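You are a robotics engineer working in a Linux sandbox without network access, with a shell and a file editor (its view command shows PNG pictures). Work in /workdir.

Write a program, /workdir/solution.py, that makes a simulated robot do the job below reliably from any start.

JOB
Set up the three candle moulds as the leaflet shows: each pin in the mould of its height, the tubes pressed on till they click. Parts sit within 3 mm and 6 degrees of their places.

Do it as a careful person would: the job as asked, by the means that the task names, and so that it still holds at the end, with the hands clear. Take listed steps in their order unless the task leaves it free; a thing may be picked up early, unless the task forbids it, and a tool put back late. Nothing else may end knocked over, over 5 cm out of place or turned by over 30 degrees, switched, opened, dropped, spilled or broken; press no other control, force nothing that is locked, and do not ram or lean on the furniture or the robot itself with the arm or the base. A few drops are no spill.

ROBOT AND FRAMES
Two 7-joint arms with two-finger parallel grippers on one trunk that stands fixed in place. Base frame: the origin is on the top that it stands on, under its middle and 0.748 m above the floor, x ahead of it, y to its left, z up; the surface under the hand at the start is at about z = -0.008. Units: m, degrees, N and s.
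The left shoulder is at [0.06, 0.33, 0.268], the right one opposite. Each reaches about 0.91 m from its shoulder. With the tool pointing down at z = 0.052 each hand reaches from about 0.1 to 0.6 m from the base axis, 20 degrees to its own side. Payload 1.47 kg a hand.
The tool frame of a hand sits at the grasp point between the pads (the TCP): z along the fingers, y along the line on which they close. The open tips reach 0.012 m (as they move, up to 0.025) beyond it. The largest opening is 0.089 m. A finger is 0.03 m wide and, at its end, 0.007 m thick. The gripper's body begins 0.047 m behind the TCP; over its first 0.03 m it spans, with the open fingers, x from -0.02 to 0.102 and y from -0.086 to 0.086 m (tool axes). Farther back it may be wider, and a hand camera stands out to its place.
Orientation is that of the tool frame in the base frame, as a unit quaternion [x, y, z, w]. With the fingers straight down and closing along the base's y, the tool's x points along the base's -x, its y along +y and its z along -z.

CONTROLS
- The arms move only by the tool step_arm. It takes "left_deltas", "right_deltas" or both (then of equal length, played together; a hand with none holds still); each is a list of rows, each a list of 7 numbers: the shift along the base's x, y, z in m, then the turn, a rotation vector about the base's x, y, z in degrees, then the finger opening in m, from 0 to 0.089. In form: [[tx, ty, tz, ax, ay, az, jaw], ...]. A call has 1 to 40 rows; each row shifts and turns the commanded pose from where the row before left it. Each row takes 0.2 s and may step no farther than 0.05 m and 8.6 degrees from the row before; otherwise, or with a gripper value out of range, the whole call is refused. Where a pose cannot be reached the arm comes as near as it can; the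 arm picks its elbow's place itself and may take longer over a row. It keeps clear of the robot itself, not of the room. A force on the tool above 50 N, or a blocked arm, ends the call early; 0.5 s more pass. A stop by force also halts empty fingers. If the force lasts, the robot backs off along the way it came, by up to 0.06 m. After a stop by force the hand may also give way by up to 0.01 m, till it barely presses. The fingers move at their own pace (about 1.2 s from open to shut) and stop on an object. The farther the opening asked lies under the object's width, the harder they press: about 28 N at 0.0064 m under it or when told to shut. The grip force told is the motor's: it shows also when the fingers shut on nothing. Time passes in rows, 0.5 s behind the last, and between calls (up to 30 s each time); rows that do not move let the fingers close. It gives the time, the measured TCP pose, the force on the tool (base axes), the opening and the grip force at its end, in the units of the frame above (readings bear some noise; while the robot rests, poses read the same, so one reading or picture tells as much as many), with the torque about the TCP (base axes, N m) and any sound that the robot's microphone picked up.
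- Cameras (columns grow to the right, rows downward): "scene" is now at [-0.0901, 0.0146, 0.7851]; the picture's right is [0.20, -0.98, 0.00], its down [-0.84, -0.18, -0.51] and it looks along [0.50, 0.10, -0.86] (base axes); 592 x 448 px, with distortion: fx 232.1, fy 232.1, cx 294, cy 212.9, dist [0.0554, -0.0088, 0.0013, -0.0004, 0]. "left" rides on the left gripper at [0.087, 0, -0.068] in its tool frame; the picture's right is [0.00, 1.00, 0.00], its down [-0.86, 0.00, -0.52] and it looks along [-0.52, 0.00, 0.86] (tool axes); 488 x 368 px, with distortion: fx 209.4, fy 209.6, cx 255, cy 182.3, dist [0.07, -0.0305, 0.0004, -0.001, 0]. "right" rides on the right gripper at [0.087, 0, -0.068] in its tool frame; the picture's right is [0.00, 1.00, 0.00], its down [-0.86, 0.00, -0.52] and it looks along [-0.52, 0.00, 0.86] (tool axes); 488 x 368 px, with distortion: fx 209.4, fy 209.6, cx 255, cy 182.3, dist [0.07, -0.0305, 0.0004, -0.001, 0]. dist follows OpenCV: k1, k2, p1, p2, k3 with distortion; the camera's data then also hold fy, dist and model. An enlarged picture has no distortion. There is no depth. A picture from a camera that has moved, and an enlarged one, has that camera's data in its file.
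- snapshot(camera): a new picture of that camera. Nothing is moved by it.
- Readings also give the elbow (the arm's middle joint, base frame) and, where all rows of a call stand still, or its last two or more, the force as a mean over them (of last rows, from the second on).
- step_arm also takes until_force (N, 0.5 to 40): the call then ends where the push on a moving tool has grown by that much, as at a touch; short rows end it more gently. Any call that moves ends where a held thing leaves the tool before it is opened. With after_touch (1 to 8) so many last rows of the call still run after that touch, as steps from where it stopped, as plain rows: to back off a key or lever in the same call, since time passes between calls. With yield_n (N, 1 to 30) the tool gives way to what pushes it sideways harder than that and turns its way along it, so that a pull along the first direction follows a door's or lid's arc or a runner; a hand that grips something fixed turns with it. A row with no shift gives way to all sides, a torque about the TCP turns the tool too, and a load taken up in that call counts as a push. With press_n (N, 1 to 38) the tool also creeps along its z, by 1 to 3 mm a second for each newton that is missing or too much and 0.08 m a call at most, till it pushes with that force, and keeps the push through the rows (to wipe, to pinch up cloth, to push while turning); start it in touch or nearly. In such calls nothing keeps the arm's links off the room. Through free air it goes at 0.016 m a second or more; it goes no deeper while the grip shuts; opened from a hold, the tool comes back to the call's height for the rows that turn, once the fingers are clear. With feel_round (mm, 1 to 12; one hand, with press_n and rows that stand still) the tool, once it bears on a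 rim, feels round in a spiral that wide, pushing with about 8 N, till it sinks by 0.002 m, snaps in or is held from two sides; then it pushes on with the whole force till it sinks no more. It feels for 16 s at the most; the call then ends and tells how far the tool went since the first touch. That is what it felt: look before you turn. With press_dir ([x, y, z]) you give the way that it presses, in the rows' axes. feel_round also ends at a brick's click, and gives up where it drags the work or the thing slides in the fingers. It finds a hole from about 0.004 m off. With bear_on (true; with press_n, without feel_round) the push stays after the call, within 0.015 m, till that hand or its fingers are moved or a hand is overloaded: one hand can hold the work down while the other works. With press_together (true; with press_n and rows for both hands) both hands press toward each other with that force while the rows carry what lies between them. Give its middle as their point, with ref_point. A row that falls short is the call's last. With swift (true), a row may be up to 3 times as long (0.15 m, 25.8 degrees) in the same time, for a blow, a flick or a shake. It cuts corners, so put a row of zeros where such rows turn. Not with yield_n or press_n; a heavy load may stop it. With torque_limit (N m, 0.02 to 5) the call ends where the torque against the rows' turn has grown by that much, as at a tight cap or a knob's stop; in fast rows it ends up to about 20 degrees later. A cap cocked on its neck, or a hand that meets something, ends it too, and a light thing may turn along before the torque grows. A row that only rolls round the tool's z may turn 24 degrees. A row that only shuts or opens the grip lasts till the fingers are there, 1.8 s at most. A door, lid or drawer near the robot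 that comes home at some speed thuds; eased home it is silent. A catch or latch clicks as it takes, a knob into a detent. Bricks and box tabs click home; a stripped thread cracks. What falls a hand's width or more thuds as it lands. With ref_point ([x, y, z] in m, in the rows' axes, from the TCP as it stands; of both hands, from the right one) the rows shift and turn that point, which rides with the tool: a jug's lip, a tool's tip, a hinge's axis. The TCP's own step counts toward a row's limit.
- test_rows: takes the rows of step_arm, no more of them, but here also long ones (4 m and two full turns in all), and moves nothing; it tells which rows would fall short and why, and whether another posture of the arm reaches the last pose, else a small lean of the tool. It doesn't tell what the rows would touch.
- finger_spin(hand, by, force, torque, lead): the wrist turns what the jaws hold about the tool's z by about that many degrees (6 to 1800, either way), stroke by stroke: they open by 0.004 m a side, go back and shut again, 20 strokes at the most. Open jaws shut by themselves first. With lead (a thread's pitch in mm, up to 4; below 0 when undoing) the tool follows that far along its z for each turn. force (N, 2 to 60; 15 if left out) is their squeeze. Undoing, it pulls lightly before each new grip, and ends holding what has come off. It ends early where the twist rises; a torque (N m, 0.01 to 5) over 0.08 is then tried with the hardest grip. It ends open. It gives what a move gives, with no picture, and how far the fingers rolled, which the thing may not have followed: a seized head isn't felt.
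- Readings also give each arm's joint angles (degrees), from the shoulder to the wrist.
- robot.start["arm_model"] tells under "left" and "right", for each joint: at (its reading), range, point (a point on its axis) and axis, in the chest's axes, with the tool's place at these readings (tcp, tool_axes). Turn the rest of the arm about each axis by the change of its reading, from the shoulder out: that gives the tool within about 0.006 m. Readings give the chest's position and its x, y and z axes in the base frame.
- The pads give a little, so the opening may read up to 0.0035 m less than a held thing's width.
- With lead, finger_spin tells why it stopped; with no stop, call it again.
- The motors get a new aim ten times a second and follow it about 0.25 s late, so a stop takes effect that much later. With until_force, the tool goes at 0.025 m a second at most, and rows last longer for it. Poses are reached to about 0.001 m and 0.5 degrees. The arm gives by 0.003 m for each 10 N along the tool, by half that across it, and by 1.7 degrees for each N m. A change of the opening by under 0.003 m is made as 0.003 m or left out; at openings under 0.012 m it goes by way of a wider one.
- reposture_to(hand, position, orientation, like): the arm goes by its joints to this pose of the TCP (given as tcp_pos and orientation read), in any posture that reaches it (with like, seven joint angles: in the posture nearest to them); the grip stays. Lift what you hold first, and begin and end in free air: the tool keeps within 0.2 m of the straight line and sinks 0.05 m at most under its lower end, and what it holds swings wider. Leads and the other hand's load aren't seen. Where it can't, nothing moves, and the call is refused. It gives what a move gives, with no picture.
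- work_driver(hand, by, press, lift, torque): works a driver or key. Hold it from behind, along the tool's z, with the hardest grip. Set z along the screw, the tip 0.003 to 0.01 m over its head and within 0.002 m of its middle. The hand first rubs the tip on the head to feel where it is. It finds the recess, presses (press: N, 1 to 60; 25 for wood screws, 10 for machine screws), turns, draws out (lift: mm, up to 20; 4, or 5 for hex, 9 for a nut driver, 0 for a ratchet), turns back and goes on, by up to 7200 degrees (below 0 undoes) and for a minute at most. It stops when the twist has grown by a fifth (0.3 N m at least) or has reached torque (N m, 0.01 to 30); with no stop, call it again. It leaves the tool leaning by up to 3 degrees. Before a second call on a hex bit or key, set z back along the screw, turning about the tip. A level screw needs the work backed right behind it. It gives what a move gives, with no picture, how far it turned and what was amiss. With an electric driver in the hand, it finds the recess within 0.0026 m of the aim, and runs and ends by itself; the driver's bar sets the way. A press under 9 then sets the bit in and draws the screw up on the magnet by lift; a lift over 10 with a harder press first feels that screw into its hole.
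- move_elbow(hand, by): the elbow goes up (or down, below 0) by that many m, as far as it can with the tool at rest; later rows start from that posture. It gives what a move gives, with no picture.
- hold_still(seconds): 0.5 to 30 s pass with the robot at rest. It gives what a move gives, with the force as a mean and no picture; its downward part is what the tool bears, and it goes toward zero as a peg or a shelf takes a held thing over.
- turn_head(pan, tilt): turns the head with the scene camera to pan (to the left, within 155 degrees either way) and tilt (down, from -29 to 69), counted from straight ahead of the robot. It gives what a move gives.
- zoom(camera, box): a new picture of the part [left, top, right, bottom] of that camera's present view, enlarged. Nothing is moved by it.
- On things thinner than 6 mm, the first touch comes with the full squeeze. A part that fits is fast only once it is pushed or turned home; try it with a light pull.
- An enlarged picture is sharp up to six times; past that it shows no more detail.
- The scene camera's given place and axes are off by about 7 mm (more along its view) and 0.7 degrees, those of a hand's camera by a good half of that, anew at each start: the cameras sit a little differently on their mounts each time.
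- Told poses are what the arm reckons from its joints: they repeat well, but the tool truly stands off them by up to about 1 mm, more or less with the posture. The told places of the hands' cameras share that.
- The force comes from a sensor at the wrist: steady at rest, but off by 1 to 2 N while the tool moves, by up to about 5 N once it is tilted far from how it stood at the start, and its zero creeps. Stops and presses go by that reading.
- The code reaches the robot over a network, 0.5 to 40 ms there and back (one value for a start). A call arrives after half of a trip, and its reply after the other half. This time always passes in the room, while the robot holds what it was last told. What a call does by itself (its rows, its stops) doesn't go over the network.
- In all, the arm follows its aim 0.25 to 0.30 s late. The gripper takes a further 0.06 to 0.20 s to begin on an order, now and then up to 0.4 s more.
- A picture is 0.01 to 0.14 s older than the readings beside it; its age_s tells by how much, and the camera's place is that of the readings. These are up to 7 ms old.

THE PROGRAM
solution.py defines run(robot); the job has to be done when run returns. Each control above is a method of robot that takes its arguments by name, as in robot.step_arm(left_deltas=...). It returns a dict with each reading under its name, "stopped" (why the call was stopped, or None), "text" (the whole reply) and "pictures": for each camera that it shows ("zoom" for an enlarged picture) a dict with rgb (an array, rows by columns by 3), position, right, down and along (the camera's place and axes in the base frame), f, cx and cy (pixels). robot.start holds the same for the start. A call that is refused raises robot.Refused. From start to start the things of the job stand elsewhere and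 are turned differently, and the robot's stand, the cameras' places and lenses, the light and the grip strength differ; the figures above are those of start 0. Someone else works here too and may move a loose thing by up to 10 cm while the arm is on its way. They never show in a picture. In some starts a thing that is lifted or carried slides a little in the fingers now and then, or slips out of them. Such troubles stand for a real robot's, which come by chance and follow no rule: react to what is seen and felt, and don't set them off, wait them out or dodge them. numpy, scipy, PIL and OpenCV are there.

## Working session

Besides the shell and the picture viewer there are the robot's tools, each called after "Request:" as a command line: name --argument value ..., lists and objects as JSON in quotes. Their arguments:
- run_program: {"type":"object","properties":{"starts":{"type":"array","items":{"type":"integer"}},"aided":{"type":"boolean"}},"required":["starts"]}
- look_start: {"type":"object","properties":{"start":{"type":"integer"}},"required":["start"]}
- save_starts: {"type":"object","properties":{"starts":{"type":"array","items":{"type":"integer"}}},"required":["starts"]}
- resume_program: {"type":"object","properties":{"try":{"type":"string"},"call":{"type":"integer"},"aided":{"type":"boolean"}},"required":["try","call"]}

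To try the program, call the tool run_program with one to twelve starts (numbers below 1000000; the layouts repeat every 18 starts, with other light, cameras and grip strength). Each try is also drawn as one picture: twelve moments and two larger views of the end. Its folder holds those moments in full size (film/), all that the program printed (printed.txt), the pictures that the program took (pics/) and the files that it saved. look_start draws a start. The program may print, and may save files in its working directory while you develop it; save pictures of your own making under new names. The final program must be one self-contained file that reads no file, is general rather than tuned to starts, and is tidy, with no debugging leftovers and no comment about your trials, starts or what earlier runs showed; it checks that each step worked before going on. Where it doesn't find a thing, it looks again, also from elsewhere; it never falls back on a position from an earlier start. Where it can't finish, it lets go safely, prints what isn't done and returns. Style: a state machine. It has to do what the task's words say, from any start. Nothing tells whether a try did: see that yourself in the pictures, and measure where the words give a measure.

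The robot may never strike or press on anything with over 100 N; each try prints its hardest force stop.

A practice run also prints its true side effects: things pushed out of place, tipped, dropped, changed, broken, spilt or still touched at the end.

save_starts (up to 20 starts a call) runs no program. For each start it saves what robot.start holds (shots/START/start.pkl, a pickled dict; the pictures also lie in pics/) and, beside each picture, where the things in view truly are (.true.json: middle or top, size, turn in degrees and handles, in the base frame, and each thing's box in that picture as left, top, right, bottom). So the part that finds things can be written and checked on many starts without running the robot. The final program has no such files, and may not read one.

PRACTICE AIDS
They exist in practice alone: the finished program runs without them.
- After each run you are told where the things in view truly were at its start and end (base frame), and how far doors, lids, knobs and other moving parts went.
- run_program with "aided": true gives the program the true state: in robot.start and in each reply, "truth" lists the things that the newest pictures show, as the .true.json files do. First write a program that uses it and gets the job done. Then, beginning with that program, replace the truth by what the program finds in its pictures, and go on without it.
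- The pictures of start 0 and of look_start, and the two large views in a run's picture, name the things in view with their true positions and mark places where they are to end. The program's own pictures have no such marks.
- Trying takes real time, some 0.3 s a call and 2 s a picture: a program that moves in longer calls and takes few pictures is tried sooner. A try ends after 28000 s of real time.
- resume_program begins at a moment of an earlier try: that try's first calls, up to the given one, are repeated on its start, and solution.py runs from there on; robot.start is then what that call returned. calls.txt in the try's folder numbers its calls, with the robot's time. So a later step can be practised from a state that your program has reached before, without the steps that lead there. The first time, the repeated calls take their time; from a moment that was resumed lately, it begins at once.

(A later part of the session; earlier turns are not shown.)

Request:
run_program --starts '[83,84,85,86,87,88,89,90,93,94,95,96]' --aided true

```text
start 83: the program ran to its end; ended at 1151 s after 747 calls; force stops 0; side effects: none; picture: runs/030_start83/film.png
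truly, at the start (base frame, m): mould plate middle [0.254, 0.184, 0.006], turned -19.0 degrees; small mould plug middle [0.375, 0.44, 0.013], turned -97.0 degrees; short wick pin middle [0.261, 0.382, 0.036], turned -97.0 degrees; small centring cap middle [0.28, -0.238, 0.009], turned -91.0 degrees; medium mould plug middle [0.366, 0.36, 0.013], turned -97.0 degrees; medium wick pin middle [0.277, 0.524, 0.044], turned -97.0 degrees; medium centring cap middle [0.282, -0.162, 0.009], turned -91.0 degrees; large mould plug middle [0.385, 0.519, 0.013], turned -97.0 degrees; long wick pin middle [0.266, 0.452, 0.051], turned -97.0 degrees; large centring cap middle [0.284, -0.086, 0.009], turned -91.0 degrees; small mould tube middle [0.446, -0.32, 0.015], turned -67.0 degrees; medium mould tube middle [0.388, -0.088, 0.035], turned -91.0 degrees; large mould tube middle [0.386, -0.165, 0.043], turned -91.0 degrees; leaflet middle [0.594, 0.194, 0.131], turned -86.0 degrees; tube tray middle [0.334, -0.163, 0.004], turned -91.0 degrees; yellow t-shirt middle [0.58, -0.26, 0.032], its own corners (two of the hem, then the upper outer ends) [[0.483, -0.29, 0.001], [0.575, -0.295, -0.001], [0.647, -0.334, 0.002], [0.548, -0.164, -0.001]], the middle of its top edge [0.676, -0.222, 0.009], 23% lying open
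truly, at the end (base frame, m): mould plate middle [0.254, 0.184, 0.006], turned -19.0 degrees; small mould plug middle [0.164, 0.215, 0.019], turned 142.0 degrees; small centring cap middle [0.28, -0.238, 0.009], turned 169.0 degrees; medium mould plug middle [0.254, 0.185, 0.019], turned -106.0 degrees; medium centring cap middle [0.255, 0.185, 0.081], turned -20.0 degrees; large mould plug middle [0.343, 0.154, 0.019], turned -105.0 degrees; long wick pin middle [0.344, 0.154, 0.065], turned -100.0 degrees; large centring cap middle [0.343, 0.154, 0.096], turned 161.0 degrees; small mould tube middle [0.164, 0.215, 0.041], turned -149.0 degrees; medium mould tube middle [0.254, 0.185, 0.049], turned -62.0 degrees; large mould tube middle [0.343, 0.154, 0.056], turned -84.0 degrees; plug tray middle [0.329, 0.445, 0.008], turned -97.0 degrees; creased cotton square middle [0.473, 0.907, 0.138], its own corners [[0.298, 1.06, 0.14], [0.287, 0.794, 0.138], [0.631, 0.769, 0.141], [0.642, 1.035, 0.139]], 100% lying open
[231] Setback in PICK: the large pin is not where it was.
[433] Setback in MOUNT: the right arm fell short.
[455] Setback in MOUNT: the right arm fell short.
[520] Setback in MOUNT: the right arm fell short.
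[592] Setback in MOUNT: the right arm fell short.
[632] Setback in MOUNT: the right arm fell short.
[672] Setback in MOUNT: the right arm fell short.
[711] Setback in MOUNT: the right arm fell short.
[735] Setback in VERIFY: the right arm fell short.
[746] Not done: small cap.

start 84: the program ran to its end; ended at 71 s after 38 calls; force stops 0; side effects: none; picture: runs/030_start84/film.png
truly, at the start (base frame, m): mould plate middle [0.232, 0.196, 0.004], turned 177.0 degrees; small mould plug middle [0.354, 0.409, 0.01], turned -90.0 degrees; small centring cap middle [0.361, -0.234, 0.007], turned -3.0 degrees; medium mould plug middle [0.354, 0.333, 0.01], turned -90.0 degrees; medium centring cap middle [0.272, -0.229, 0.007], turned -3.0 degrees; large mould plug middle [0.354, 0.485, 0.01], turned -90.0 degrees; large centring cap middle [0.183, -0.225, 0.007], turned -3.0 degrees; small mould tube middle [0.365, -0.145, 0.024], turned -3.0 degrees; medium mould tube middle [0.188, -0.136, 0.032], turned -3.0 degrees; large mould tube middle [0.314, -0.353, 0.018], turned -160.0 degrees; leaflet middle [0.542, 0.099, 0.128], turned -93.0 degrees; yellow t-shirt middle [0.518, -0.296, 0.03], its own corners (two of the hem, then the upper outer ends) [[0.42, -0.323, -0.001], [0.511, -0.331, -0.003], [0.582, -0.372, 0.0], [0.489, -0.199, -0.003]], the middle of its top edge [0.615, -0.262, 0.006], 23% lying open; tube tray middle [0.274, -0.185, 0.001], turned -3.0 degrees
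truly, at the end (base frame, m): mould plate middle [0.232, 0.196, 0.004], turned 177.0 degrees; small mould plug middle [0.354, 0.409, 0.01], turned -90.0 degrees; short wick pin middle [0.251, 0.342, 0.032], turned -90.0 degrees; small centring cap middle [0.361, -0.234, 0.007], turned -3.0 degrees; medium mould plug middle [0.354, 0.333, 0.01], turned -90.0 degrees; medium wick pin middle [0.252, 0.478, 0.039], turned -90.0 degrees; medium centring cap middle [0.272, -0.229, 0.007], turned -3.0 degrees; large mould plug middle [0.354, 0.485, 0.01], turned -90.0 degrees; long wick pin middle [0.25, 0.408, 0.046], turned -90.0 degrees; large centring cap middle [0.183, -0.225, 0.007], turned -3.0 degrees; small mould tube middle [0.365, -0.145, 0.024], turned -3.0 degrees; medium mould tube middle [0.188, -0.136, 0.032], turned -3.0 degrees; large mould tube middle [0.314, -0.353, 0.018], turned -160.0 degrees; plug tray middle [0.31, 0.409, 0.006], turned -90.0 degrees; iron middle [0.096, 0.895, 0.212], turned -93.0 degrees; yellow t-shirt middle [0.518, -0.296, 0.03], its own corners (two of the hem, then the upper outer ends) [[0.42, -0.323, -0.001], [0.511, -0.331, -0.003], [0.582, -0.372, 0.0], [0.489, -0.199, -0.003]], the middle of its top edge [0.615, -0.262, 0.006], 23% lying open
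truly, parts that move: iron heat dial turns from 0 (shut) to 270 (open) degrees: 0 at the start, 0 to 0 on the way, 0 at the end
[32] Setback in SURVEY: the right arm fell short.
[34] Setback in SURVEY: the right arm fell short.
[36] Setback in SURVEY: the right arm fell short.
[37] Not done: small plug, medium plug, large plug, small pin, medium pin, large pin, small tube, medium tube, large tube, small cap, medium cap, large cap.

start 85: the program ran to its end; ended at 749 s after 451 calls; force stops 0; side effects: none; picture: runs/030_start85/film.png
truly, at the start (base frame, m): mould plate middle [0.285, 0.103, 0.002], turned -153.0 degrees; small mould plug middle [0.411, 0.404, 0.009], turned -83.0 degrees; short wick pin middle [0.313, 0.321, 0.032], turned -83.0 degrees; small centring cap middle [0.32, -0.279, 0.005], turned -90.0 degrees; medium mould plug middle [0.42, 0.325, 0.009], turned -83.0 degrees; medium centring cap middle [0.32, -0.195, 0.005], turned -90.0 degrees; large mould plug middle [0.402, 0.484, 0.009], turned -83.0 degrees; large centring cap middle [0.321, -0.11, 0.005], turned -90.0 degrees; small mould tube middle [0.388, -0.352, 0.011], turned 93.0 degrees; medium mould tube middle [0.411, -0.111, 0.032], turned -90.0 degrees; large mould tube middle [0.416, -0.235, 0.022], turned -14.0 degrees; leaflet middle [0.625, 0.153, 0.126], turned -90.0 degrees; yellow t-shirt middle [0.613, -0.287, 0.028], its own corners (two of the hem, then the upper outer ends) [[0.517, -0.318, -0.003], [0.609, -0.322, -0.005], [0.681, -0.359, -0.002], [0.58, -0.192, -0.005]], the middle of its top edge [0.708, -0.247, 0.004], 23% lying open; tube tray middle [0.365, -0.195, 0.0], turned -90.0 degrees
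truly, at the end (base frame, m): mould plate middle [0.285, 0.103, 0.002], turned -153.0 degrees; small mould plug middle [0.37, 0.145, 0.015], turned -73.0 degrees; short wick pin middle [0.37, 0.145, 0.045], turned -99.0 degrees; small centring cap middle [0.369, 0.145, 0.062], turned 25.0 degrees; medium mould plug middle [0.286, 0.103, 0.015], turned -89.0 degrees; medium centring cap middle [0.286, 0.103, 0.077], turned -155.0 degrees; large mould plug middle [0.2, 0.061, 0.015], turned -82.0 degrees; long wick pin middle [0.201, 0.061, 0.061], turned -84.0 degrees; large centring cap middle [0.201, 0.061, 0.093], turned -153.0 degrees; small mould tube middle [0.37, 0.145, 0.037], turned -90.0 degrees; medium mould tube middle [0.286, 0.103, 0.045], turned -121.0 degrees; large mould tube middle [0.2, 0.061, 0.053], turned -139.0 degrees; plug tray middle [0.365, 0.399, 0.004], turned -83.0 degrees; iron middle [0.13, 0.881, 0.215], turned -90.0 degrees; creased cotton square middle [0.483, 0.878, 0.134], its own corners [[0.305, 1.028, 0.136], [0.299, 0.762, 0.134], [0.644, 0.743, 0.137], [0.65, 1.009, 0.135]], 100% lying open
[450] All three moulds are set up.

start 86: the program ran to its end; ended at 863 s after 505 calls; force stops 0; side effects: none; picture: runs/030_start86/film.png
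truly, at the start (base frame, m): mould plate middle [0.238, 0.073, 0.0], turned -6.0 degrees; small mould plug middle [0.32, 0.391, 0.006], turned -96.0 degrees; small centring cap middle [0.24, -0.253, 0.003], turned -90.0 degrees; medium mould plug middle [0.312, 0.315, 0.006], turned -96.0 degrees; medium centring cap middle [0.24, -0.175, 0.003], turned -90.0 degrees; large centring cap middle [0.24, -0.097, 0.003], turned -90.0 degrees; small mould tube middle [0.348, -0.324, 0.008], turned -108.0 degrees; medium mould tube middle [0.334, -0.097, 0.028], turned -90.0 degrees; large mould tube middle [0.296, -0.243, 0.018], turned 158.0 degrees; leaflet middle [0.543, 0.105, 0.124], turned -91.0 degrees; yellow t-shirt middle [0.541, -0.263, 0.026], its own corners (two of the hem, then the upper outer ends) [[0.445, -0.297, -0.005], [0.537, -0.299, -0.007], [0.61, -0.334, -0.004], [0.505, -0.169, -0.007]], the middle of its top edge [0.635, -0.222, 0.002], 23% lying open; tube tray middle [0.287, -0.175, -0.003], turned -90.0 degrees
truly, at the end (base frame, m): mould plate middle [0.238, 0.073, 0.0], turned -6.0 degrees; small mould plug middle [0.149, 0.082, 0.012], turned -150.0 degrees; small centring cap middle [0.148, 0.082, 0.056], turned -5.0 degrees; medium mould plug middle [0.238, 0.074, 0.012], turned -106.0 degrees; medium centring cap middle [0.239, 0.074, 0.071], turned 175.0 degrees; large mould plug middle [0.327, 0.064, 0.012], turned -45.0 degrees; long wick pin middle [0.327, 0.064, 0.055], turned -107.0 degrees; large centring cap middle [0.328, 0.064, 0.086], turned -5.0 degrees; small mould tube middle [0.149, 0.082, 0.033], turned -44.0 degrees; medium mould tube middle [0.238, 0.074, 0.04], turned -90.0 degrees; large mould tube middle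 [0.327, 0.064, 0.048], turned -87.0 degrees; plug tray middle [0.276, 0.396, 0.001], turned -96.0 degrees; creased cotton square middle [0.387, 0.899, 0.132], its own corners [[0.207, 1.045, 0.133], [0.206, 0.779, 0.132], [0.551, 0.767, 0.135], [0.551, 1.033, 0.133]], 100% lying open; iron middle [0.034, 0.894, 0.204], turned -89.0 degrees; ironing board middle [0.384, 0.9, -0.31], turned 1.0 degrees
[97] Setback in PICK: the fingers did not get round the medium plug.
[128] Setback in PICK: the medium plug is not where it was.
[504] All three moulds are set up.

start 87: the program ran to its end; ended at 769 s after 460 calls; force stops 0; side effects: none; picture: runs/030_start87/film.png
truly, at the start (base frame, m): mould plate middle [0.34, 0.112, 0.006], turned -16.0 degrees; small mould plug middle [0.423, 0.361, 0.013], turned -102.0 degrees; short wick pin middle [0.304, 0.316, 0.035], turned -102.0 degrees; small centring cap middle [0.259, -0.279, 0.009], turned -96.0 degrees; medium mould plug middle [0.406, 0.284, 0.013], turned -102.0 degrees; medium wick pin middle [0.335, 0.452, 0.043], turned -102.0 degrees; medium centring cap middle [0.267, -0.199, 0.009], turned -96.0 degrees; large mould plug middle [0.44, 0.437, 0.013], turned -102.0 degrees; long wick pin middle [0.321, 0.381, 0.05], turned -102.0 degrees; large centring cap middle [0.276, -0.12, 0.009], turned -96.0 degrees; small mould tube middle [0.387, -0.268, 0.019], turned -5.0 degrees; medium mould tube middle [0.372, -0.13, 0.035], turned -96.0 degrees; large mould tube middle [0.363, -0.209, 0.042], turned -96.0 degrees; leaflet middle [0.609, 0.058, 0.131], turned -95.0 degrees; yellow t-shirt middle [0.558, -0.327, 0.032], its own corners (two of the hem, then the upper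 outer ends) [[0.458, -0.347, 0.001], [0.549, -0.361, -0.001], [0.617, -0.407, 0.002], [0.535, -0.228, -0.001]], the middle of its top edge [0.656, -0.298, 0.009], 23% lying open; tube tray middle [0.315, -0.204, 0.003], turned -96.0 degrees
truly, at the end (base frame, m): mould plate middle [0.34, 0.112, 0.006], turned -16.0 degrees; small mould plug middle [0.251, 0.137, 0.019], turned -120.0 degrees; short wick pin middle [0.251, 0.137, 0.048], turned -102.0 degrees; small centring cap middle [0.251, 0.137, 0.064], turned -16.0 degrees; medium mould plug middle [0.34, 0.112, 0.019], turned -91.0 degrees; medium centring cap middle [0.34, 0.113, 0.079], turned -15.0 degrees; large mould plug middle [0.428, 0.087, 0.019], turned -54.0 degrees; long wick pin middle [0.428, 0.087, 0.063], turned -78.0 degrees; large centring cap middle [0.429, 0.087, 0.095], turned -16.0 degrees; small mould tube middle [0.251, 0.137, 0.04], turned -50.0 degrees; medium mould tube middle [0.34, 0.112, 0.048], turned -111.0 degrees; large mould tube middle [0.428, 0.087, 0.055], turned -96.0 degrees; plug tray middle [0.379, 0.371, 0.008], turned -102.0 degrees; iron middle [0.212, 0.889, 0.219], turned -97.0 degrees; yellow t-shirt middle [0.558, -0.327, 0.032], its own corners (two of the hem, then the upper outer ends) [[0.458, -0.347, 0.001], [0.549, -0.361, -0.001], [0.617, -0.407, 0.002], [0.535, -0.228, -0.001]], the middle of its top edge [0.656, -0.298, 0.009], 23% lying open
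[286] Setback in PICK: the small tube slipped out of the right hand.
[459] All three moulds are set up.

start 88: the program ran to its end; ended at 861 s after 474 calls; force stops 0; side effects: none; picture: runs/030_start88/film.png
truly, at the start (base frame, m): mould plate middle [0.373, 0.104, 0.004], turned 153.0 degrees; small mould plug middle [0.439, 0.343, 0.01], turned -99.0 degrees; short wick pin middle [0.332, 0.295, 0.03], turned -99.0 degrees; small centring cap middle [0.292, -0.34, 0.007], turned -97.0 degrees; medium mould plug middle [0.427, 0.271, 0.01], turned -99.0 degrees; medium centring cap middle [0.301, -0.26, 0.007], turned -97.0 degrees; large mould plug middle [0.45, 0.414, 0.01], turned -99.0 degrees; long wick pin middle [0.343, 0.356, 0.044], turned -99.0 degrees; large centring cap middle [0.311, -0.179, 0.007], turned -97.0 degrees; small mould tube middle [0.468, -0.335, 0.012], turned -27.0 degrees; medium mould tube middle [0.4, -0.19, 0.03], turned -97.0 degrees; large mould tube middle [0.39, -0.271, 0.037], turned -97.0 degrees; leaflet middle [0.642, 0.114, 0.129], turned -99.0 degrees; tube tray middle [0.346, -0.265, 0.002], turned -97.0 degrees; yellow t-shirt middle [0.582, -0.385, 0.03], its own corners (two of the hem, then the upper outer ends) [[0.482, -0.405, -0.001], [0.573, -0.42, -0.002], [0.641, -0.465, 0.0], [0.559, -0.287, -0.003]], the middle of its top edge [0.68, -0.357, 0.007], 23% lying open
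truly, at the end (base frame, m): mould plate middle [0.373, 0.104, 0.004], turned 153.0 degrees; small mould plug middle [0.45, 0.066, 0.015], turned -105.0 degrees; short wick pin middle [0.45, 0.066, 0.042], turned -94.0 degrees; small centring cap middle [0.45, 0.067, 0.057], turned -26.0 degrees; medium mould plug middle [0.374, 0.105, 0.015], turned -91.0 degrees; medium centring cap middle [0.373, 0.105, 0.071], turned -27.0 degrees; large mould plug middle [0.297, 0.143, 0.015], turned -136.0 degrees; long wick pin middle [0.297, 0.143, 0.056], turned -98.0 degrees; large centring cap middle [0.297, 0.143, 0.085], turned -27.0 degrees; small mould tube middle [0.45, 0.066, 0.035], turned -166.0 degrees; medium mould tube middle [0.374, 0.105, 0.042], turned -126.0 degrees; large mould tube middle [0.297, 0.143, 0.049], turned -98.0 degrees; iron middle [0.238, 0.831, 0.216], turned -97.0 degrees; plug tray middle [0.399, 0.349, 0.005], turned -98.0 degrees; tube tray middle [0.346, -0.265, 0.002], turned -97.0 degrees; creased cotton square middle [0.588, 0.787, 0.137], its own corners [[0.429, 0.956, 0.138], [0.392, 0.693, 0.136], [0.732, 0.634, 0.139], [0.769, 0.897, 0.137]], 100% lying open
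[208] Setback in PICK: the small pin is not where it was.
[473] All three moulds are set up.

start 89: the program ran to its end; ended at 874 s after 487 calls; force stops 0; side effects: none; picture: runs/030_start89/film.png
truly, at the start (base frame, m): mould plate middle [0.227, 0.076, -0.002], turned 10.0 degrees; small mould plug middle [0.361, 0.35, 0.005], turned -100.0 degrees; small centring cap middle [0.234, -0.295, 0.001], turned -96.0 degrees; medium mould plug middle [0.347, 0.273, 0.005], turned -100.0 degrees; medium wick pin middle [0.27, 0.437, 0.035], turned -100.0 degrees; medium centring cap middle [0.243, -0.216, 0.001], turned -96.0 degrees; large mould plug middle [0.375, 0.426, 0.005], turned -100.0 degrees; large centring cap middle [0.252, -0.136, 0.001], turned -96.0 degrees; small mould tube middle [0.352, -0.324, 0.011], turned -175.0 degrees; medium mould tube middle [0.344, -0.147, 0.027], turned -96.0 degrees; large mould tube middle [0.335, -0.226, 0.034], turned -96.0 degrees; leaflet middle [0.558, 0.055, 0.123], turned -91.0 degrees; yellow t-shirt middle [0.526, -0.33, 0.024], its own corners (two of the hem, then the upper outer ends) [[0.427, -0.355, -0.007], [0.519, -0.365, -0.008], [0.589, -0.407, -0.006], [0.499, -0.233, -0.009]], the middle of its top edge [0.623, -0.297, 0.001], 23% lying open; tube tray middle [0.289, -0.221, -0.004], turned -96.0 degrees
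truly, at the end (base frame, m): mould plate middle [0.227, 0.076, -0.002], turned 11.0 degrees; small mould plug middle [0.137, 0.059, 0.011], turned 60.0 degrees; small centring cap middle [0.136, 0.059, 0.056], turned 10.0 degrees; medium mould plug middle [0.227, 0.076, 0.011], turned -107.0 degrees; medium centring cap middle [0.227, 0.076, 0.071], turned 11.0 degrees; large mould plug middle [0.318, 0.093, 0.011], turned -47.0 degrees; long wick pin middle [0.318, 0.093, 0.055], turned -100.0 degrees; large centring cap middle [0.318, 0.093, 0.086], turned -169.0 degrees; small mould tube middle [0.137, 0.059, 0.032], turned -108.0 degrees; medium mould tube middle [0.227, 0.076, 0.04], turned -112.0 degrees; large mould tube middle [0.318, 0.093, 0.047], turned -97.0 degrees; plug tray middle [0.316, 0.357, 0.0], turned -100.0 degrees; iron middle [0.124, 0.868, 0.209], turned -94.0 degrees; creased cotton square middle [0.476, 0.841, 0.131], its own corners [[0.309, 1.002, 0.132], [0.285, 0.737, 0.13], [0.627, 0.695, 0.134], [0.651, 0.96, 0.131]], 100% lying open; yellow t-shirt middle [0.526, -0.33, 0.024], its own corners (two of the hem, then the upper outer ends) [[0.427, -0.355, -0.007], [0.519, -0.365, -0.008], [0.589, -0.407, -0.006], [0.499, -0.233, -0.009]], the middle of its top edge [0.623, -0.297, 0.001], 23% lying open; ironing board middle [0.473, 0.843, -0.311], turned -4.0 degrees
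[486] All three moulds are set up.

start 90: the program ran to its end; ended at 1007 s after 587 calls; force stops 0; side effects: none; picture: runs/030_start90/film.png
truly, at the start (base frame, m): mould plate middle [0.34, 0.156, -0.001], turned 171.0 degrees; small mould plug middle [0.39, 0.412, 0.006], turned -95.0 degrees; small centring cap middle [0.331, -0.256, 0.003], turned -86.0 degrees; medium mould plug middle [0.383, 0.337, 0.006], turned -95.0 degrees; medium centring cap middle [0.326, -0.18, 0.003], turned -86.0 degrees; large mould plug middle [0.396, 0.488, 0.006], turned -95.0 degrees; large centring cap middle [0.322, -0.103, 0.003], turned -86.0 degrees; small mould tube middle [0.451, -0.326, 0.008], turned -123.0 degrees; medium mould tube middle [0.422, -0.097, 0.027], turned -86.0 degrees; large mould tube middle [0.404, -0.222, 0.018], turned -45.0 degrees; leaflet middle [0.613, 0.183, 0.124], turned -92.0 degrees; tube tray middle [0.377, -0.177, -0.003], turned -86.0 degrees; yellow t-shirt middle [0.629, -0.258, 0.025], its own corners (two of the hem, then the upper outer ends) [[0.534, -0.295, -0.005], [0.626, -0.294, -0.007], [0.701, -0.327, -0.005], [0.59, -0.165, -0.007]], the middle of its top edge [0.721, -0.213, 0.002], 23% lying open; plug tray middle [0.346, 0.416, 0.001], turned -95.0 degrees
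truly, at the end (base frame, m): mould plate middle [0.26, 0.151, -0.001], turned 171.0 degrees; small mould plug middle [0.349, 0.137, 0.011], turned -107.0 degrees; small centring cap middle [0.349, 0.138, 0.056], turned -9.0 degrees; medium mould plug middle [0.26, 0.152, 0.011], turned -92.0 degrees; medium centring cap middle [0.26, 0.152, 0.07], turned -9.0 degrees; large mould plug middle [0.172, 0.164, 0.011], turned -166.0 degrees; long wick pin middle [0.169, 0.164, 0.055], turned -94.0 degrees; large centring cap middle [0.322, -0.103, 0.003], turned -86.0 degrees; small mould tube middle [0.349, 0.137, 0.033], turned -90.0 degrees; medium mould tube middle [0.26, 0.152, 0.04], turned -101.0 degrees; large mould tube middle [0.172, 0.164, 0.047], turned -134.0 degrees; plug tray middle [0.346, 0.417, 0.001], turned -95.0 degrees; iron middle [0.079, 0.88, 0.206], turned -87.0 degrees; creased cotton square middle [0.432, 0.897, 0.132], its own corners [[0.246, 1.036, 0.133], [0.255, 0.771, 0.132], [0.6, 0.771, 0.135], [0.591, 1.037, 0.132]], 100% lying open
[22] Setback in SURVEY: the views of the plate disagree.
[466] Setback in MOUNT: the right arm fell short.
[486] Setback in MOUNT: the right arm fell short.
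[506] Setback in MOUNT: the right arm fell short.
[526] Setback in MOUNT: the right arm fell short.
[546] Setback in MOUNT: the right arm fell short.
[566] Setback in MOUNT: the right arm fell short.
[586] Not done: large cap.

start 93: the program ran to its end; ended at 1354 s after 774 calls; force stops 0; side effects: none; picture: runs/030_start93/film.png
truly, at the start (base frame, m): mould plate middle [0.254, 0.099, 0.006], turned -49.0 degrees; small mould plug middle [0.364, 0.371, 0.012], turned -96.0 degrees; small centring cap middle [0.229, -0.302, 0.008], turned -95.0 degrees; medium mould plug middle [0.356, 0.294, 0.012], turned -96.0 degrees; medium centring cap middle [0.236, -0.22, 0.008], turned -95.0 degrees; large mould plug middle [0.372, 0.447, 0.012], turned -96.0 degrees; large centring cap middle [0.243, -0.138, 0.008], turned -95.0 degrees; small mould tube middle [0.295, -0.286, 0.018], turned -29.0 degrees; medium mould tube middle [0.341, -0.146, 0.034], turned -95.0 degrees; large mould tube middle [0.334, -0.228, 0.041], turned -95.0 degrees; yellow t-shirt middle [0.525, -0.336, 0.032], its own corners (two of the hem, then the upper outer ends) [[0.426, -0.359, 0.001], [0.517, -0.371, -0.001], [0.587, -0.413, 0.002], [0.499, -0.238, -0.001]], the middle of its top edge [0.622, -0.304, 0.008], 23% lying open; leaflet middle [0.564, 0.143, 0.13], turned -92.0 degrees; tube tray middle [0.285, -0.224, 0.003], turned -95.0 degrees
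truly, at the end (base frame, m): mould plate middle [0.254, 0.099, 0.006], turned -49.0 degrees; small mould plug middle [0.194, 0.167, 0.018], turned -95.0 degrees; small centring cap middle [0.229, -0.302, 0.008], turned 34.0 degrees; medium mould plug middle [0.254, 0.099, 0.018], turned -106.0 degrees; medium centring cap middle [0.254, 0.1, 0.078], turned -49.0 degrees; large mould plug middle [0.314, 0.031, 0.018], turned -76.0 degrees; long wick pin middle [0.314, 0.031, 0.062], turned -99.0 degrees; large centring cap middle [0.314, 0.03, 0.092], turned 132.0 degrees; small mould tube middle [0.194, 0.167, 0.039], turned -101.0 degrees; medium mould tube middle [0.254, 0.099, 0.047], turned -96.0 degrees; large mould tube middle [0.314, 0.031, 0.054], turned -95.0 degrees; plug tray middle [0.321, 0.376, 0.007], turned -96.0 degrees; iron middle [0.137, 0.867, 0.213], turned -95.0 degrees; creased cotton square middle [0.489, 0.836, 0.138], its own corners [[0.324, 0.999, 0.139], [0.296, 0.735, 0.138], [0.638, 0.688, 0.141], [0.666, 0.953, 0.139]], 100% lying open; yellow t-shirt middle [0.525, -0.336, 0.032], its own corners (two of the hem, then the upper outer ends) [[0.426, -0.359, 0.001], [0.517, -0.371, -0.001], [0.587, -0.413, 0.002], [0.499, -0.238, -0.001]], the middle of its top edge [0.622, -0.304, 0.008], 23% lying open; tube tray middle [0.286, -0.224, 0.003], turned -95.0 degrees
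[143] Setback in HAND_OVER: the right hand did not get hold of the large plug.
[156] Setback in PICK: the large plug is not where it was.
[195] Setback in PICK: the left hand does not reach [0.2 0.3 0.2].
[200] Setback in PICK: this is not the medium pin.
[230] Setback in PICK: this is not the medium pin.
[266] Setback in PICK: the medium pin slipped out of the left hand.
[461] Setback in MOUNT: the right arm fell short.
[568] Setback in MOUNT: the right arm fell short.
[611] Setback in MOUNT: the right arm fell short.
[655] Setback in MOUNT: the right arm fell short.
[699] Setback in MOUNT: the right arm fell short.
[743] Setback in MOUNT: the right arm fell short.
[773] Not done: small cap.

start 94: the program ran to its end; ended at 755 s after 461 calls; force stops 0; side effects: none; picture: runs/030_start94/film.png
truly, at the start (base frame, m): mould plate middle [0.312, 0.196, 0.0], turned -143.0 degrees; small mould plug middle [0.375, 0.442, 0.006], turned -91.0 degrees; small centring cap middle [0.271, -0.246, 0.002], turned -91.0 degrees; medium mould plug middle [0.374, 0.369, 0.006], turned -91.0 degrees; medium centring cap middle [0.273, -0.161, 0.002], turned -91.0 degrees; large mould plug middle [0.377, 0.515, 0.006], turned -91.0 degrees; large centring cap middle [0.275, -0.076, 0.002], turned -91.0 degrees; small mould tube middle [0.341, -0.222, 0.012], turned 86.0 degrees; medium mould tube middle [0.368, -0.078, 0.026], turned -91.0 degrees; large mould tube middle [0.367, -0.151, 0.017], turned 18.0 degrees; leaflet middle [0.585, 0.088, 0.125], turned -87.0 degrees; yellow t-shirt middle [0.566, -0.258, 0.026], its own corners (two of the hem, then the upper outer ends) [[0.469, -0.288, -0.005], [0.561, -0.293, -0.006], [0.633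, -0.331, -0.004], [0.534, -0.162, -0.007]], the middle of its top edge [0.662, -0.22, 0.003], 23% lying open; tube tray middle [0.32, -0.162, -0.003], turned -91.0 degrees; plug tray middle [0.333, 0.443, 0.001], turned -91.0 degrees
truly, at the end (base frame, m): mould plate middle [0.312, 0.196, 0.0], turned -143.0 degrees; small mould plug middle [0.382, 0.248, 0.011], turned -106.0 degrees; small centring cap middle [0.382, 0.247, 0.054], turned 36.0 degrees; medium mould plug middle [0.313, 0.196, 0.011], turned -89.0 degrees; medium centring cap middle [0.312, 0.196, 0.068], turned -144.0 degrees; large mould plug middle [0.243, 0.144, 0.011], turned -147.0 degrees; long wick pin middle [0.244, 0.144, 0.053], turned -89.0 degrees; large centring cap middle [0.244, 0.144, 0.082], turned 37.0 degrees; small mould tube middle [0.382, 0.248, 0.032], turned -30.0 degrees; medium mould tube middle [0.313, 0.196, 0.039], turned -93.0 degrees; large mould tube middle [0.243, 0.144, 0.046], turned -94.0 degrees; plug tray middle [0.334, 0.443, 0.001], turned -91.0 degrees; iron middle [0.104, 0.918, 0.211], turned -91.0 degrees; creased cotton square middle [0.457, 0.909, 0.133], its own corners [[0.282, 1.062, 0.134], [0.271, 0.796, 0.132], [0.615, 0.771, 0.135], [0.626, 1.037, 0.133]], 100% lying open
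truly, parts that move: iron heat dial turns from 0 (shut) to 270 (open) degrees: 0 at the start, 0 to 0 on the way, 0 at the end
[460] All three moulds are set up.

start 95: the program ran to its end; ended at 788 s after 460 calls; force stops 0; side effects: none; picture: runs/030_start95/film.png
truly, at the start (base frame, m): mould plate middle [0.342, 0.082, 0.001], turned 129.0 degrees; small mould plug middle [0.421, 0.379, 0.008], turned -91.0 degrees; short wick pin middle [0.307, 0.306, 0.033], turned -91.0 degrees; small centring cap middle [0.33, -0.304, 0.005], turned -79.0 degrees; medium mould plug middle [0.42, 0.295, 0.008], turned -91.0 degrees; medium centring cap middle [0.316, -0.228, 0.005], turned -79.0 degrees; large mould plug middle [0.422, 0.463, 0.008], turned -91.0 degrees; large centring cap middle [0.301, -0.152, 0.005], turned -79.0 degrees; small mould tube middle [0.487, -0.381, 0.011], turned -23.0 degrees; medium mould tube middle [0.392, -0.135, 0.032], turned -79.0 degrees; large mould tube middle [0.387, -0.204, 0.022], turned -6.0 degrees; leaflet middle [0.626, 0.084, 0.125], turned -87.0 degrees; tube tray middle [0.361, -0.22, -0.001], turned -79.0 degrees; yellow t-shirt middle [0.607, -0.316, 0.027], its own corners (two of the hem, then the upper outer ends) [[0.51, -0.346, -0.004], [0.601, -0.351, -0.006], [0.674, -0.39, -0.003], [0.575, -0.22, -0.006]], the middle of its top edge [0.702, -0.278, 0.003], 23% lying open
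truly, at the end (base frame, m): mould plate middle [0.342, 0.082, 0.001], turned 129.0 degrees; small mould plug middle [0.405, 0.005, 0.015], turned -91.0 degrees; short wick pin middle [0.405, 0.005, 0.046], turned -91.0 degrees; small centring cap middle [0.405, 0.005, 0.064], turned -52.0 degrees; medium mould plug middle [0.343, 0.082, 0.015], turned -106.0 degrees; medium wick pin middle [0.342, 0.082, 0.055], turned -88.0 degrees; medium centring cap middle [0.343, 0.082, 0.08], turned -52.0 degrees; large mould plug middle [0.28, 0.158, 0.015], turned -92.0 degrees; long wick pin middle [0.28, 0.158, 0.063], turned -93.0 degrees; large centring cap middle [0.28, 0.159, 0.096], turned -51.0 degrees; small mould tube middle [0.405, 0.005, 0.038], turned 65.0 degrees; medium mould tube middle [0.343, 0.082, 0.046], turned -82.0 degrees; large mould tube middle [0.28, 0.158, 0.054], turned -147.0 degrees; plug tray middle [0.372, 0.379, 0.004], turned -91.0 degrees; iron middle [0.146, 0.861, 0.202], turned -91.0 degrees; creased cotton square middle [0.499, 0.851, 0.133], its own corners [[0.324, 1.004, 0.135], [0.313, 0.738, 0.133], [0.657, 0.713, 0.136], [0.668, 0.979, 0.134]], 100% lying open
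truly, parts that move: iron heat dial turns from 0 (shut) to 270 (open) degrees: 0 at the start, 0 to 0 on the way, 0 at the end
[171] Setback in PICK: the medium pin slipped out of the left hand.
[459] All three moulds are set up.

start 96: the program ran to its end; ended at 879 s after 508 calls; force stops 0; side effects: none; picture: runs/030_start96/film.png
truly, at the start (base frame, m): mould plate middle [0.286, 0.05, 0.001], turned -5.0 degrees; small mould plug middle [0.366, 0.388, 0.007], turned -95.0 degrees; small centring cap middle [0.301, -0.305, 0.004], turned -90.0 degrees; medium mould plug middle [0.36, 0.309, 0.007], turned -95.0 degrees; medium wick pin middle [0.266, 0.466, 0.038], turned -95.0 degrees; medium centring cap middle [0.302, -0.217, 0.004], turned -90.0 degrees; large mould plug middle [0.373, 0.467, 0.007], turned -95.0 degrees; long wick pin middle [0.261, 0.395, 0.045], turned -95.0 degrees; large centring cap middle [0.302, -0.129, 0.004], turned -90.0 degrees; small mould tube middle [0.356, -0.306, 0.014], turned -147.0 degrees; medium mould tube middle [0.391, -0.129, 0.03], turned -90.0 degrees; large mould tube middle [0.414, -0.212, 0.02], turned 89.0 degrees; leaflet middle [0.575, 0.076, 0.125], turned -93.0 degrees; yellow t-shirt middle [0.595, -0.308, 0.026], its own corners (two of the hem, then the upper outer ends) [[0.498, -0.34, -0.004], [0.59, -0.344, -0.006], [0.663, -0.381, -0.004], [0.561, -0.213, -0.007]], the middle of its top edge [0.689, -0.269, 0.003], 23% lying open; tube tray middle [0.346, -0.217, -0.002], turned -90.0 degrees
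truly, at the end (base frame, m): mould plate middle [0.286, 0.05, 0.001], turned -5.0 degrees; small mould plug middle [0.193, 0.058, 0.013], turned -135.0 degrees; small centring cap middle [0.194, 0.058, 0.06], turned -6.0 degrees; medium mould plug middle [0.286, 0.05, 0.013], turned -90.0 degrees; medium wick pin middle [0.286, 0.05, 0.051], turned -95.0 degrees; medium centring cap middle [0.287, 0.05, 0.075], turned 175.0 degrees; large mould plug middle [0.379, 0.04, 0.013], turned -45.0 degrees; long wick pin middle [0.379, 0.04, 0.059], turned -95.0 degrees; large centring cap middle [0.379, 0.041, 0.09], turned 174.0 degrees; small mould tube middle [0.193, 0.058, 0.035], turned -150.0 degrees; medium mould tube middle [0.286, 0.05, 0.043], turned -91.0 degrees; large mould tube middle [0.379, 0.04, 0.05], turned -132.0 degrees; plug tray middle [0.321, 0.392, 0.003], turned -95.0 degrees; iron middle [0.109, 0.858, 0.212], turned -90.0 degrees; creased cotton square middle [0.462, 0.856, 0.133], its own corners [[0.284, 1.005, 0.134], [0.278, 0.739, 0.133], [0.623, 0.721, 0.136], [0.628, 0.988, 0.133]], 100% lying open; ironing board middle [0.458, 0.858, -0.309], turned 0.0 degrees
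[507] All three moulds are set up.
```

```bash
cd /workdir && ls && ls runs | tail -5 && wc -l src/*.py
```

```text
build.sh
dev
mont.py
pics
runs
shots
solution.py
src
start0
030_start90
030_start93
030_start94
030_start95
030_start96
   87 src/a_base.py
  192 src/b_parts.py
  384 src/c_vision.py
  272 src/d_arm.py
  256 src/e_bench.py
  602 src/f_job.py
 1793 total
```

```bash
cd /workdir && grep END runs/030*/log.txt | cut -c1-600
```

```text
runs/030_start83/log.txt:END plug0[-1  0]z-0t0 plug1[0 1]z-0t0 plug2[0 1]z-0t0 pin0[-1  0]z-0t0 pin1[0 1]z-0t0 pin2[1 1]z-0t0 tube0[-1  0]z-0t0 tube1[0 1]z1t0 tube2[0 1]z1t0 cap0[ 256 -391]z-56t0y8 cap1[1 1]z0t0y-1 cap2[0 1]z0t0y0
runs/030_start84/log.txt:END plug0[ -21 -219]z-6t0 plug1[-115 -143]z-6t0 plug2[-196 -295]z-6t0 pin0[  78 -147]z-13t2 pin1[  -5 -283]z-13t1 pin2[ -97 -213]z-13t3 tube0[-61 334]z-13t0 tube1[ 27 334]z-13t0 tube2[-200  544]z-17t90 cap0[-62 423]z-54t0y0 cap1[-62 422]z-68t0y0 cap2[-63 423]z-83t0y0
runs/030_start85/log.txt:END plug0[0 1]z-0t0 plug1[-1  0]z-0t0 plug2[ 0 -1]z-0t0 pin0[0 1]z-0t0 pin1[-1  0]z-0t0 pin2[-1 -1]z-0t0 tube0[0 1]z-0t0 tube1[-1  0]z-0t0 tube2[ 0 -1]z-0t180 cap0[1 1]z0t0y-2 cap1[-1  0]z-0t0y-2 cap2[-1 -1]z-1t0y0
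runs/030_start86/log.txt:END plug0[1 0]z-1t0 plug1[0 1]z-1t0 plug2[-1  0]z-1t0 pin0[0 0]z-1t0 pin1[0 1]z-1t0 pin2[-1  0]z-1t0 tube0[1 0]z-1t0 tube1[0 1]z-1t0 tube2[-1  0]z-1t0 cap0[0 0]z-1t0y1 cap1[1 1]z-0t0y1 cap2[0 0]z-0t0y1
runs/030_start87/log.txt:END plug0[ 0 -1]z-0t0 plug1[0 0]z-0t0 plug2[-1  0]z-0t0 pin0[ 0 -1]z-0t0 pin1[0 0]z-0t0 pin2[-1  0]z-0t0 tube0[ 0 -1]z-0t0 tube1[0 0]z-0t0 tube2[-1  0]z-0t0 cap0[ 0 -1]z-0t0y0 cap1[0 1]z-1t0y1 cap2[0 1]z0t0y0
runs/030_start88/log.txt:END plug0[-1 -1]z-0t0 plug1[ 0 -1]z-0t0 plug2[0 0]z-0t0 pin0[-1 -1]z0t0 pin1[ 0 -1]z0t0 pin2[0 0]z0t0 tube0[-1 -1]z0t180 tube1[ 0 -1]z0t0 tube2[0 0]z0t0 cap0[ 0 -2]z0t0y1 cap1[ 0 -1]z1t0y0 cap2[0 0]z1t0y0
runs/030_start89/log.txt:END plug0[0 0]z0t0 plug1[0 0]z0t0 plug2[ 1 -1]z0t0 pin0[-1  1]z0t0 pin1[0 0]z0t0 pin2[ 1 -1]z0t0 tube0[0 0]z0t180 tube1[0 0]z0t0 tube2[ 1 -1]z0t0 cap0[-1  1]z0t0y-1 cap1[0 0]z0t0y0 cap2[ 1 -1]z0t0y0
runs/030_start90/log.txt:END plug0[0 0]z-1t0 plug1[ 0 -1]z-1t0 plug2[-1  1]z-1t0 pin0[0 0]z-1t0 pin1[ 0 -1]z-1t0 pin2[2 1]z-1t3 tube0[0 0]z-1t180 tube1[ 0 -1]z-1t0 tube2[-1  1]z-1t0 cap0[ 0 -1]z-1t0y0 cap1[ 0 -1]z-0t0y0 cap2[-191  241]z-83t0y-77
runs/030_start93/log.txt:END plug0[ 0 -1]z-1t0 plug1[0 0]z-1t0 plug2[0 1]z-1t0 pin0[ 0 -1]z-1t0 pin1[0 0]z-1t0 pin2[0 1]z-1t0 tube0[ 0 -1]z-1t0 tube1[0 0]z-1t0 tube2[0 1]z-1t0 cap0[ 377 -282]z-55t0y83 cap1[-1  1]z0t0y0 cap2[1 0]z-1t0y1
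runs/030_start94/log.txt:END plug0[-1  1]z-0t0 plug1[-1  1]z-0t0 plug2[0 0]z-0t0 pin0[-1  1]z0t0 pin1[-1  1]z0t0 pin2[0 1]z0t0 tube0[-1  1]z0t0 tube1[-1  1]z0t0 tube2[0 0]z0t180 cap0[-1  1]z-0t0y-1 cap1[0 0]z-0t0y-1 cap2[0 1]z-0t0y0
runs/030_start95/log.txt:END plug0[-1 -1]z0t0 plug1[-1 -1]z0t0 plug2[-1  0]z0t0 pin0[-1 -1]z-0t0 pin1[0 0]z-0t0 pin2[-1  0]z-0t0 tube0[-1 -1]z-0t0 tube1[-1 -1]z-0t0 tube2[-1  0]z-0t180 cap0[-1 -1]z-0t0y-1 cap1[-1 -1]z-1t0y-1 cap2[0 0]z-1t0y0
runs/030_start96/log.txt:END plug0[0 0]z1t0 plug1[0 0]z1t0 plug2[ 0 -2]z1t0 pin0[0 0]z1t0 pin1[0 0]z1t0 pin2[ 0 -2]z1t0 tube0[0 0]z1t0 tube1[0 0]z1t0 tube2[ 0 -2]z1t180 cap0[1 0]z1t0y-1 cap1[1 0]z1t0y0 cap2[ 0 -1]z0t0y-1
```

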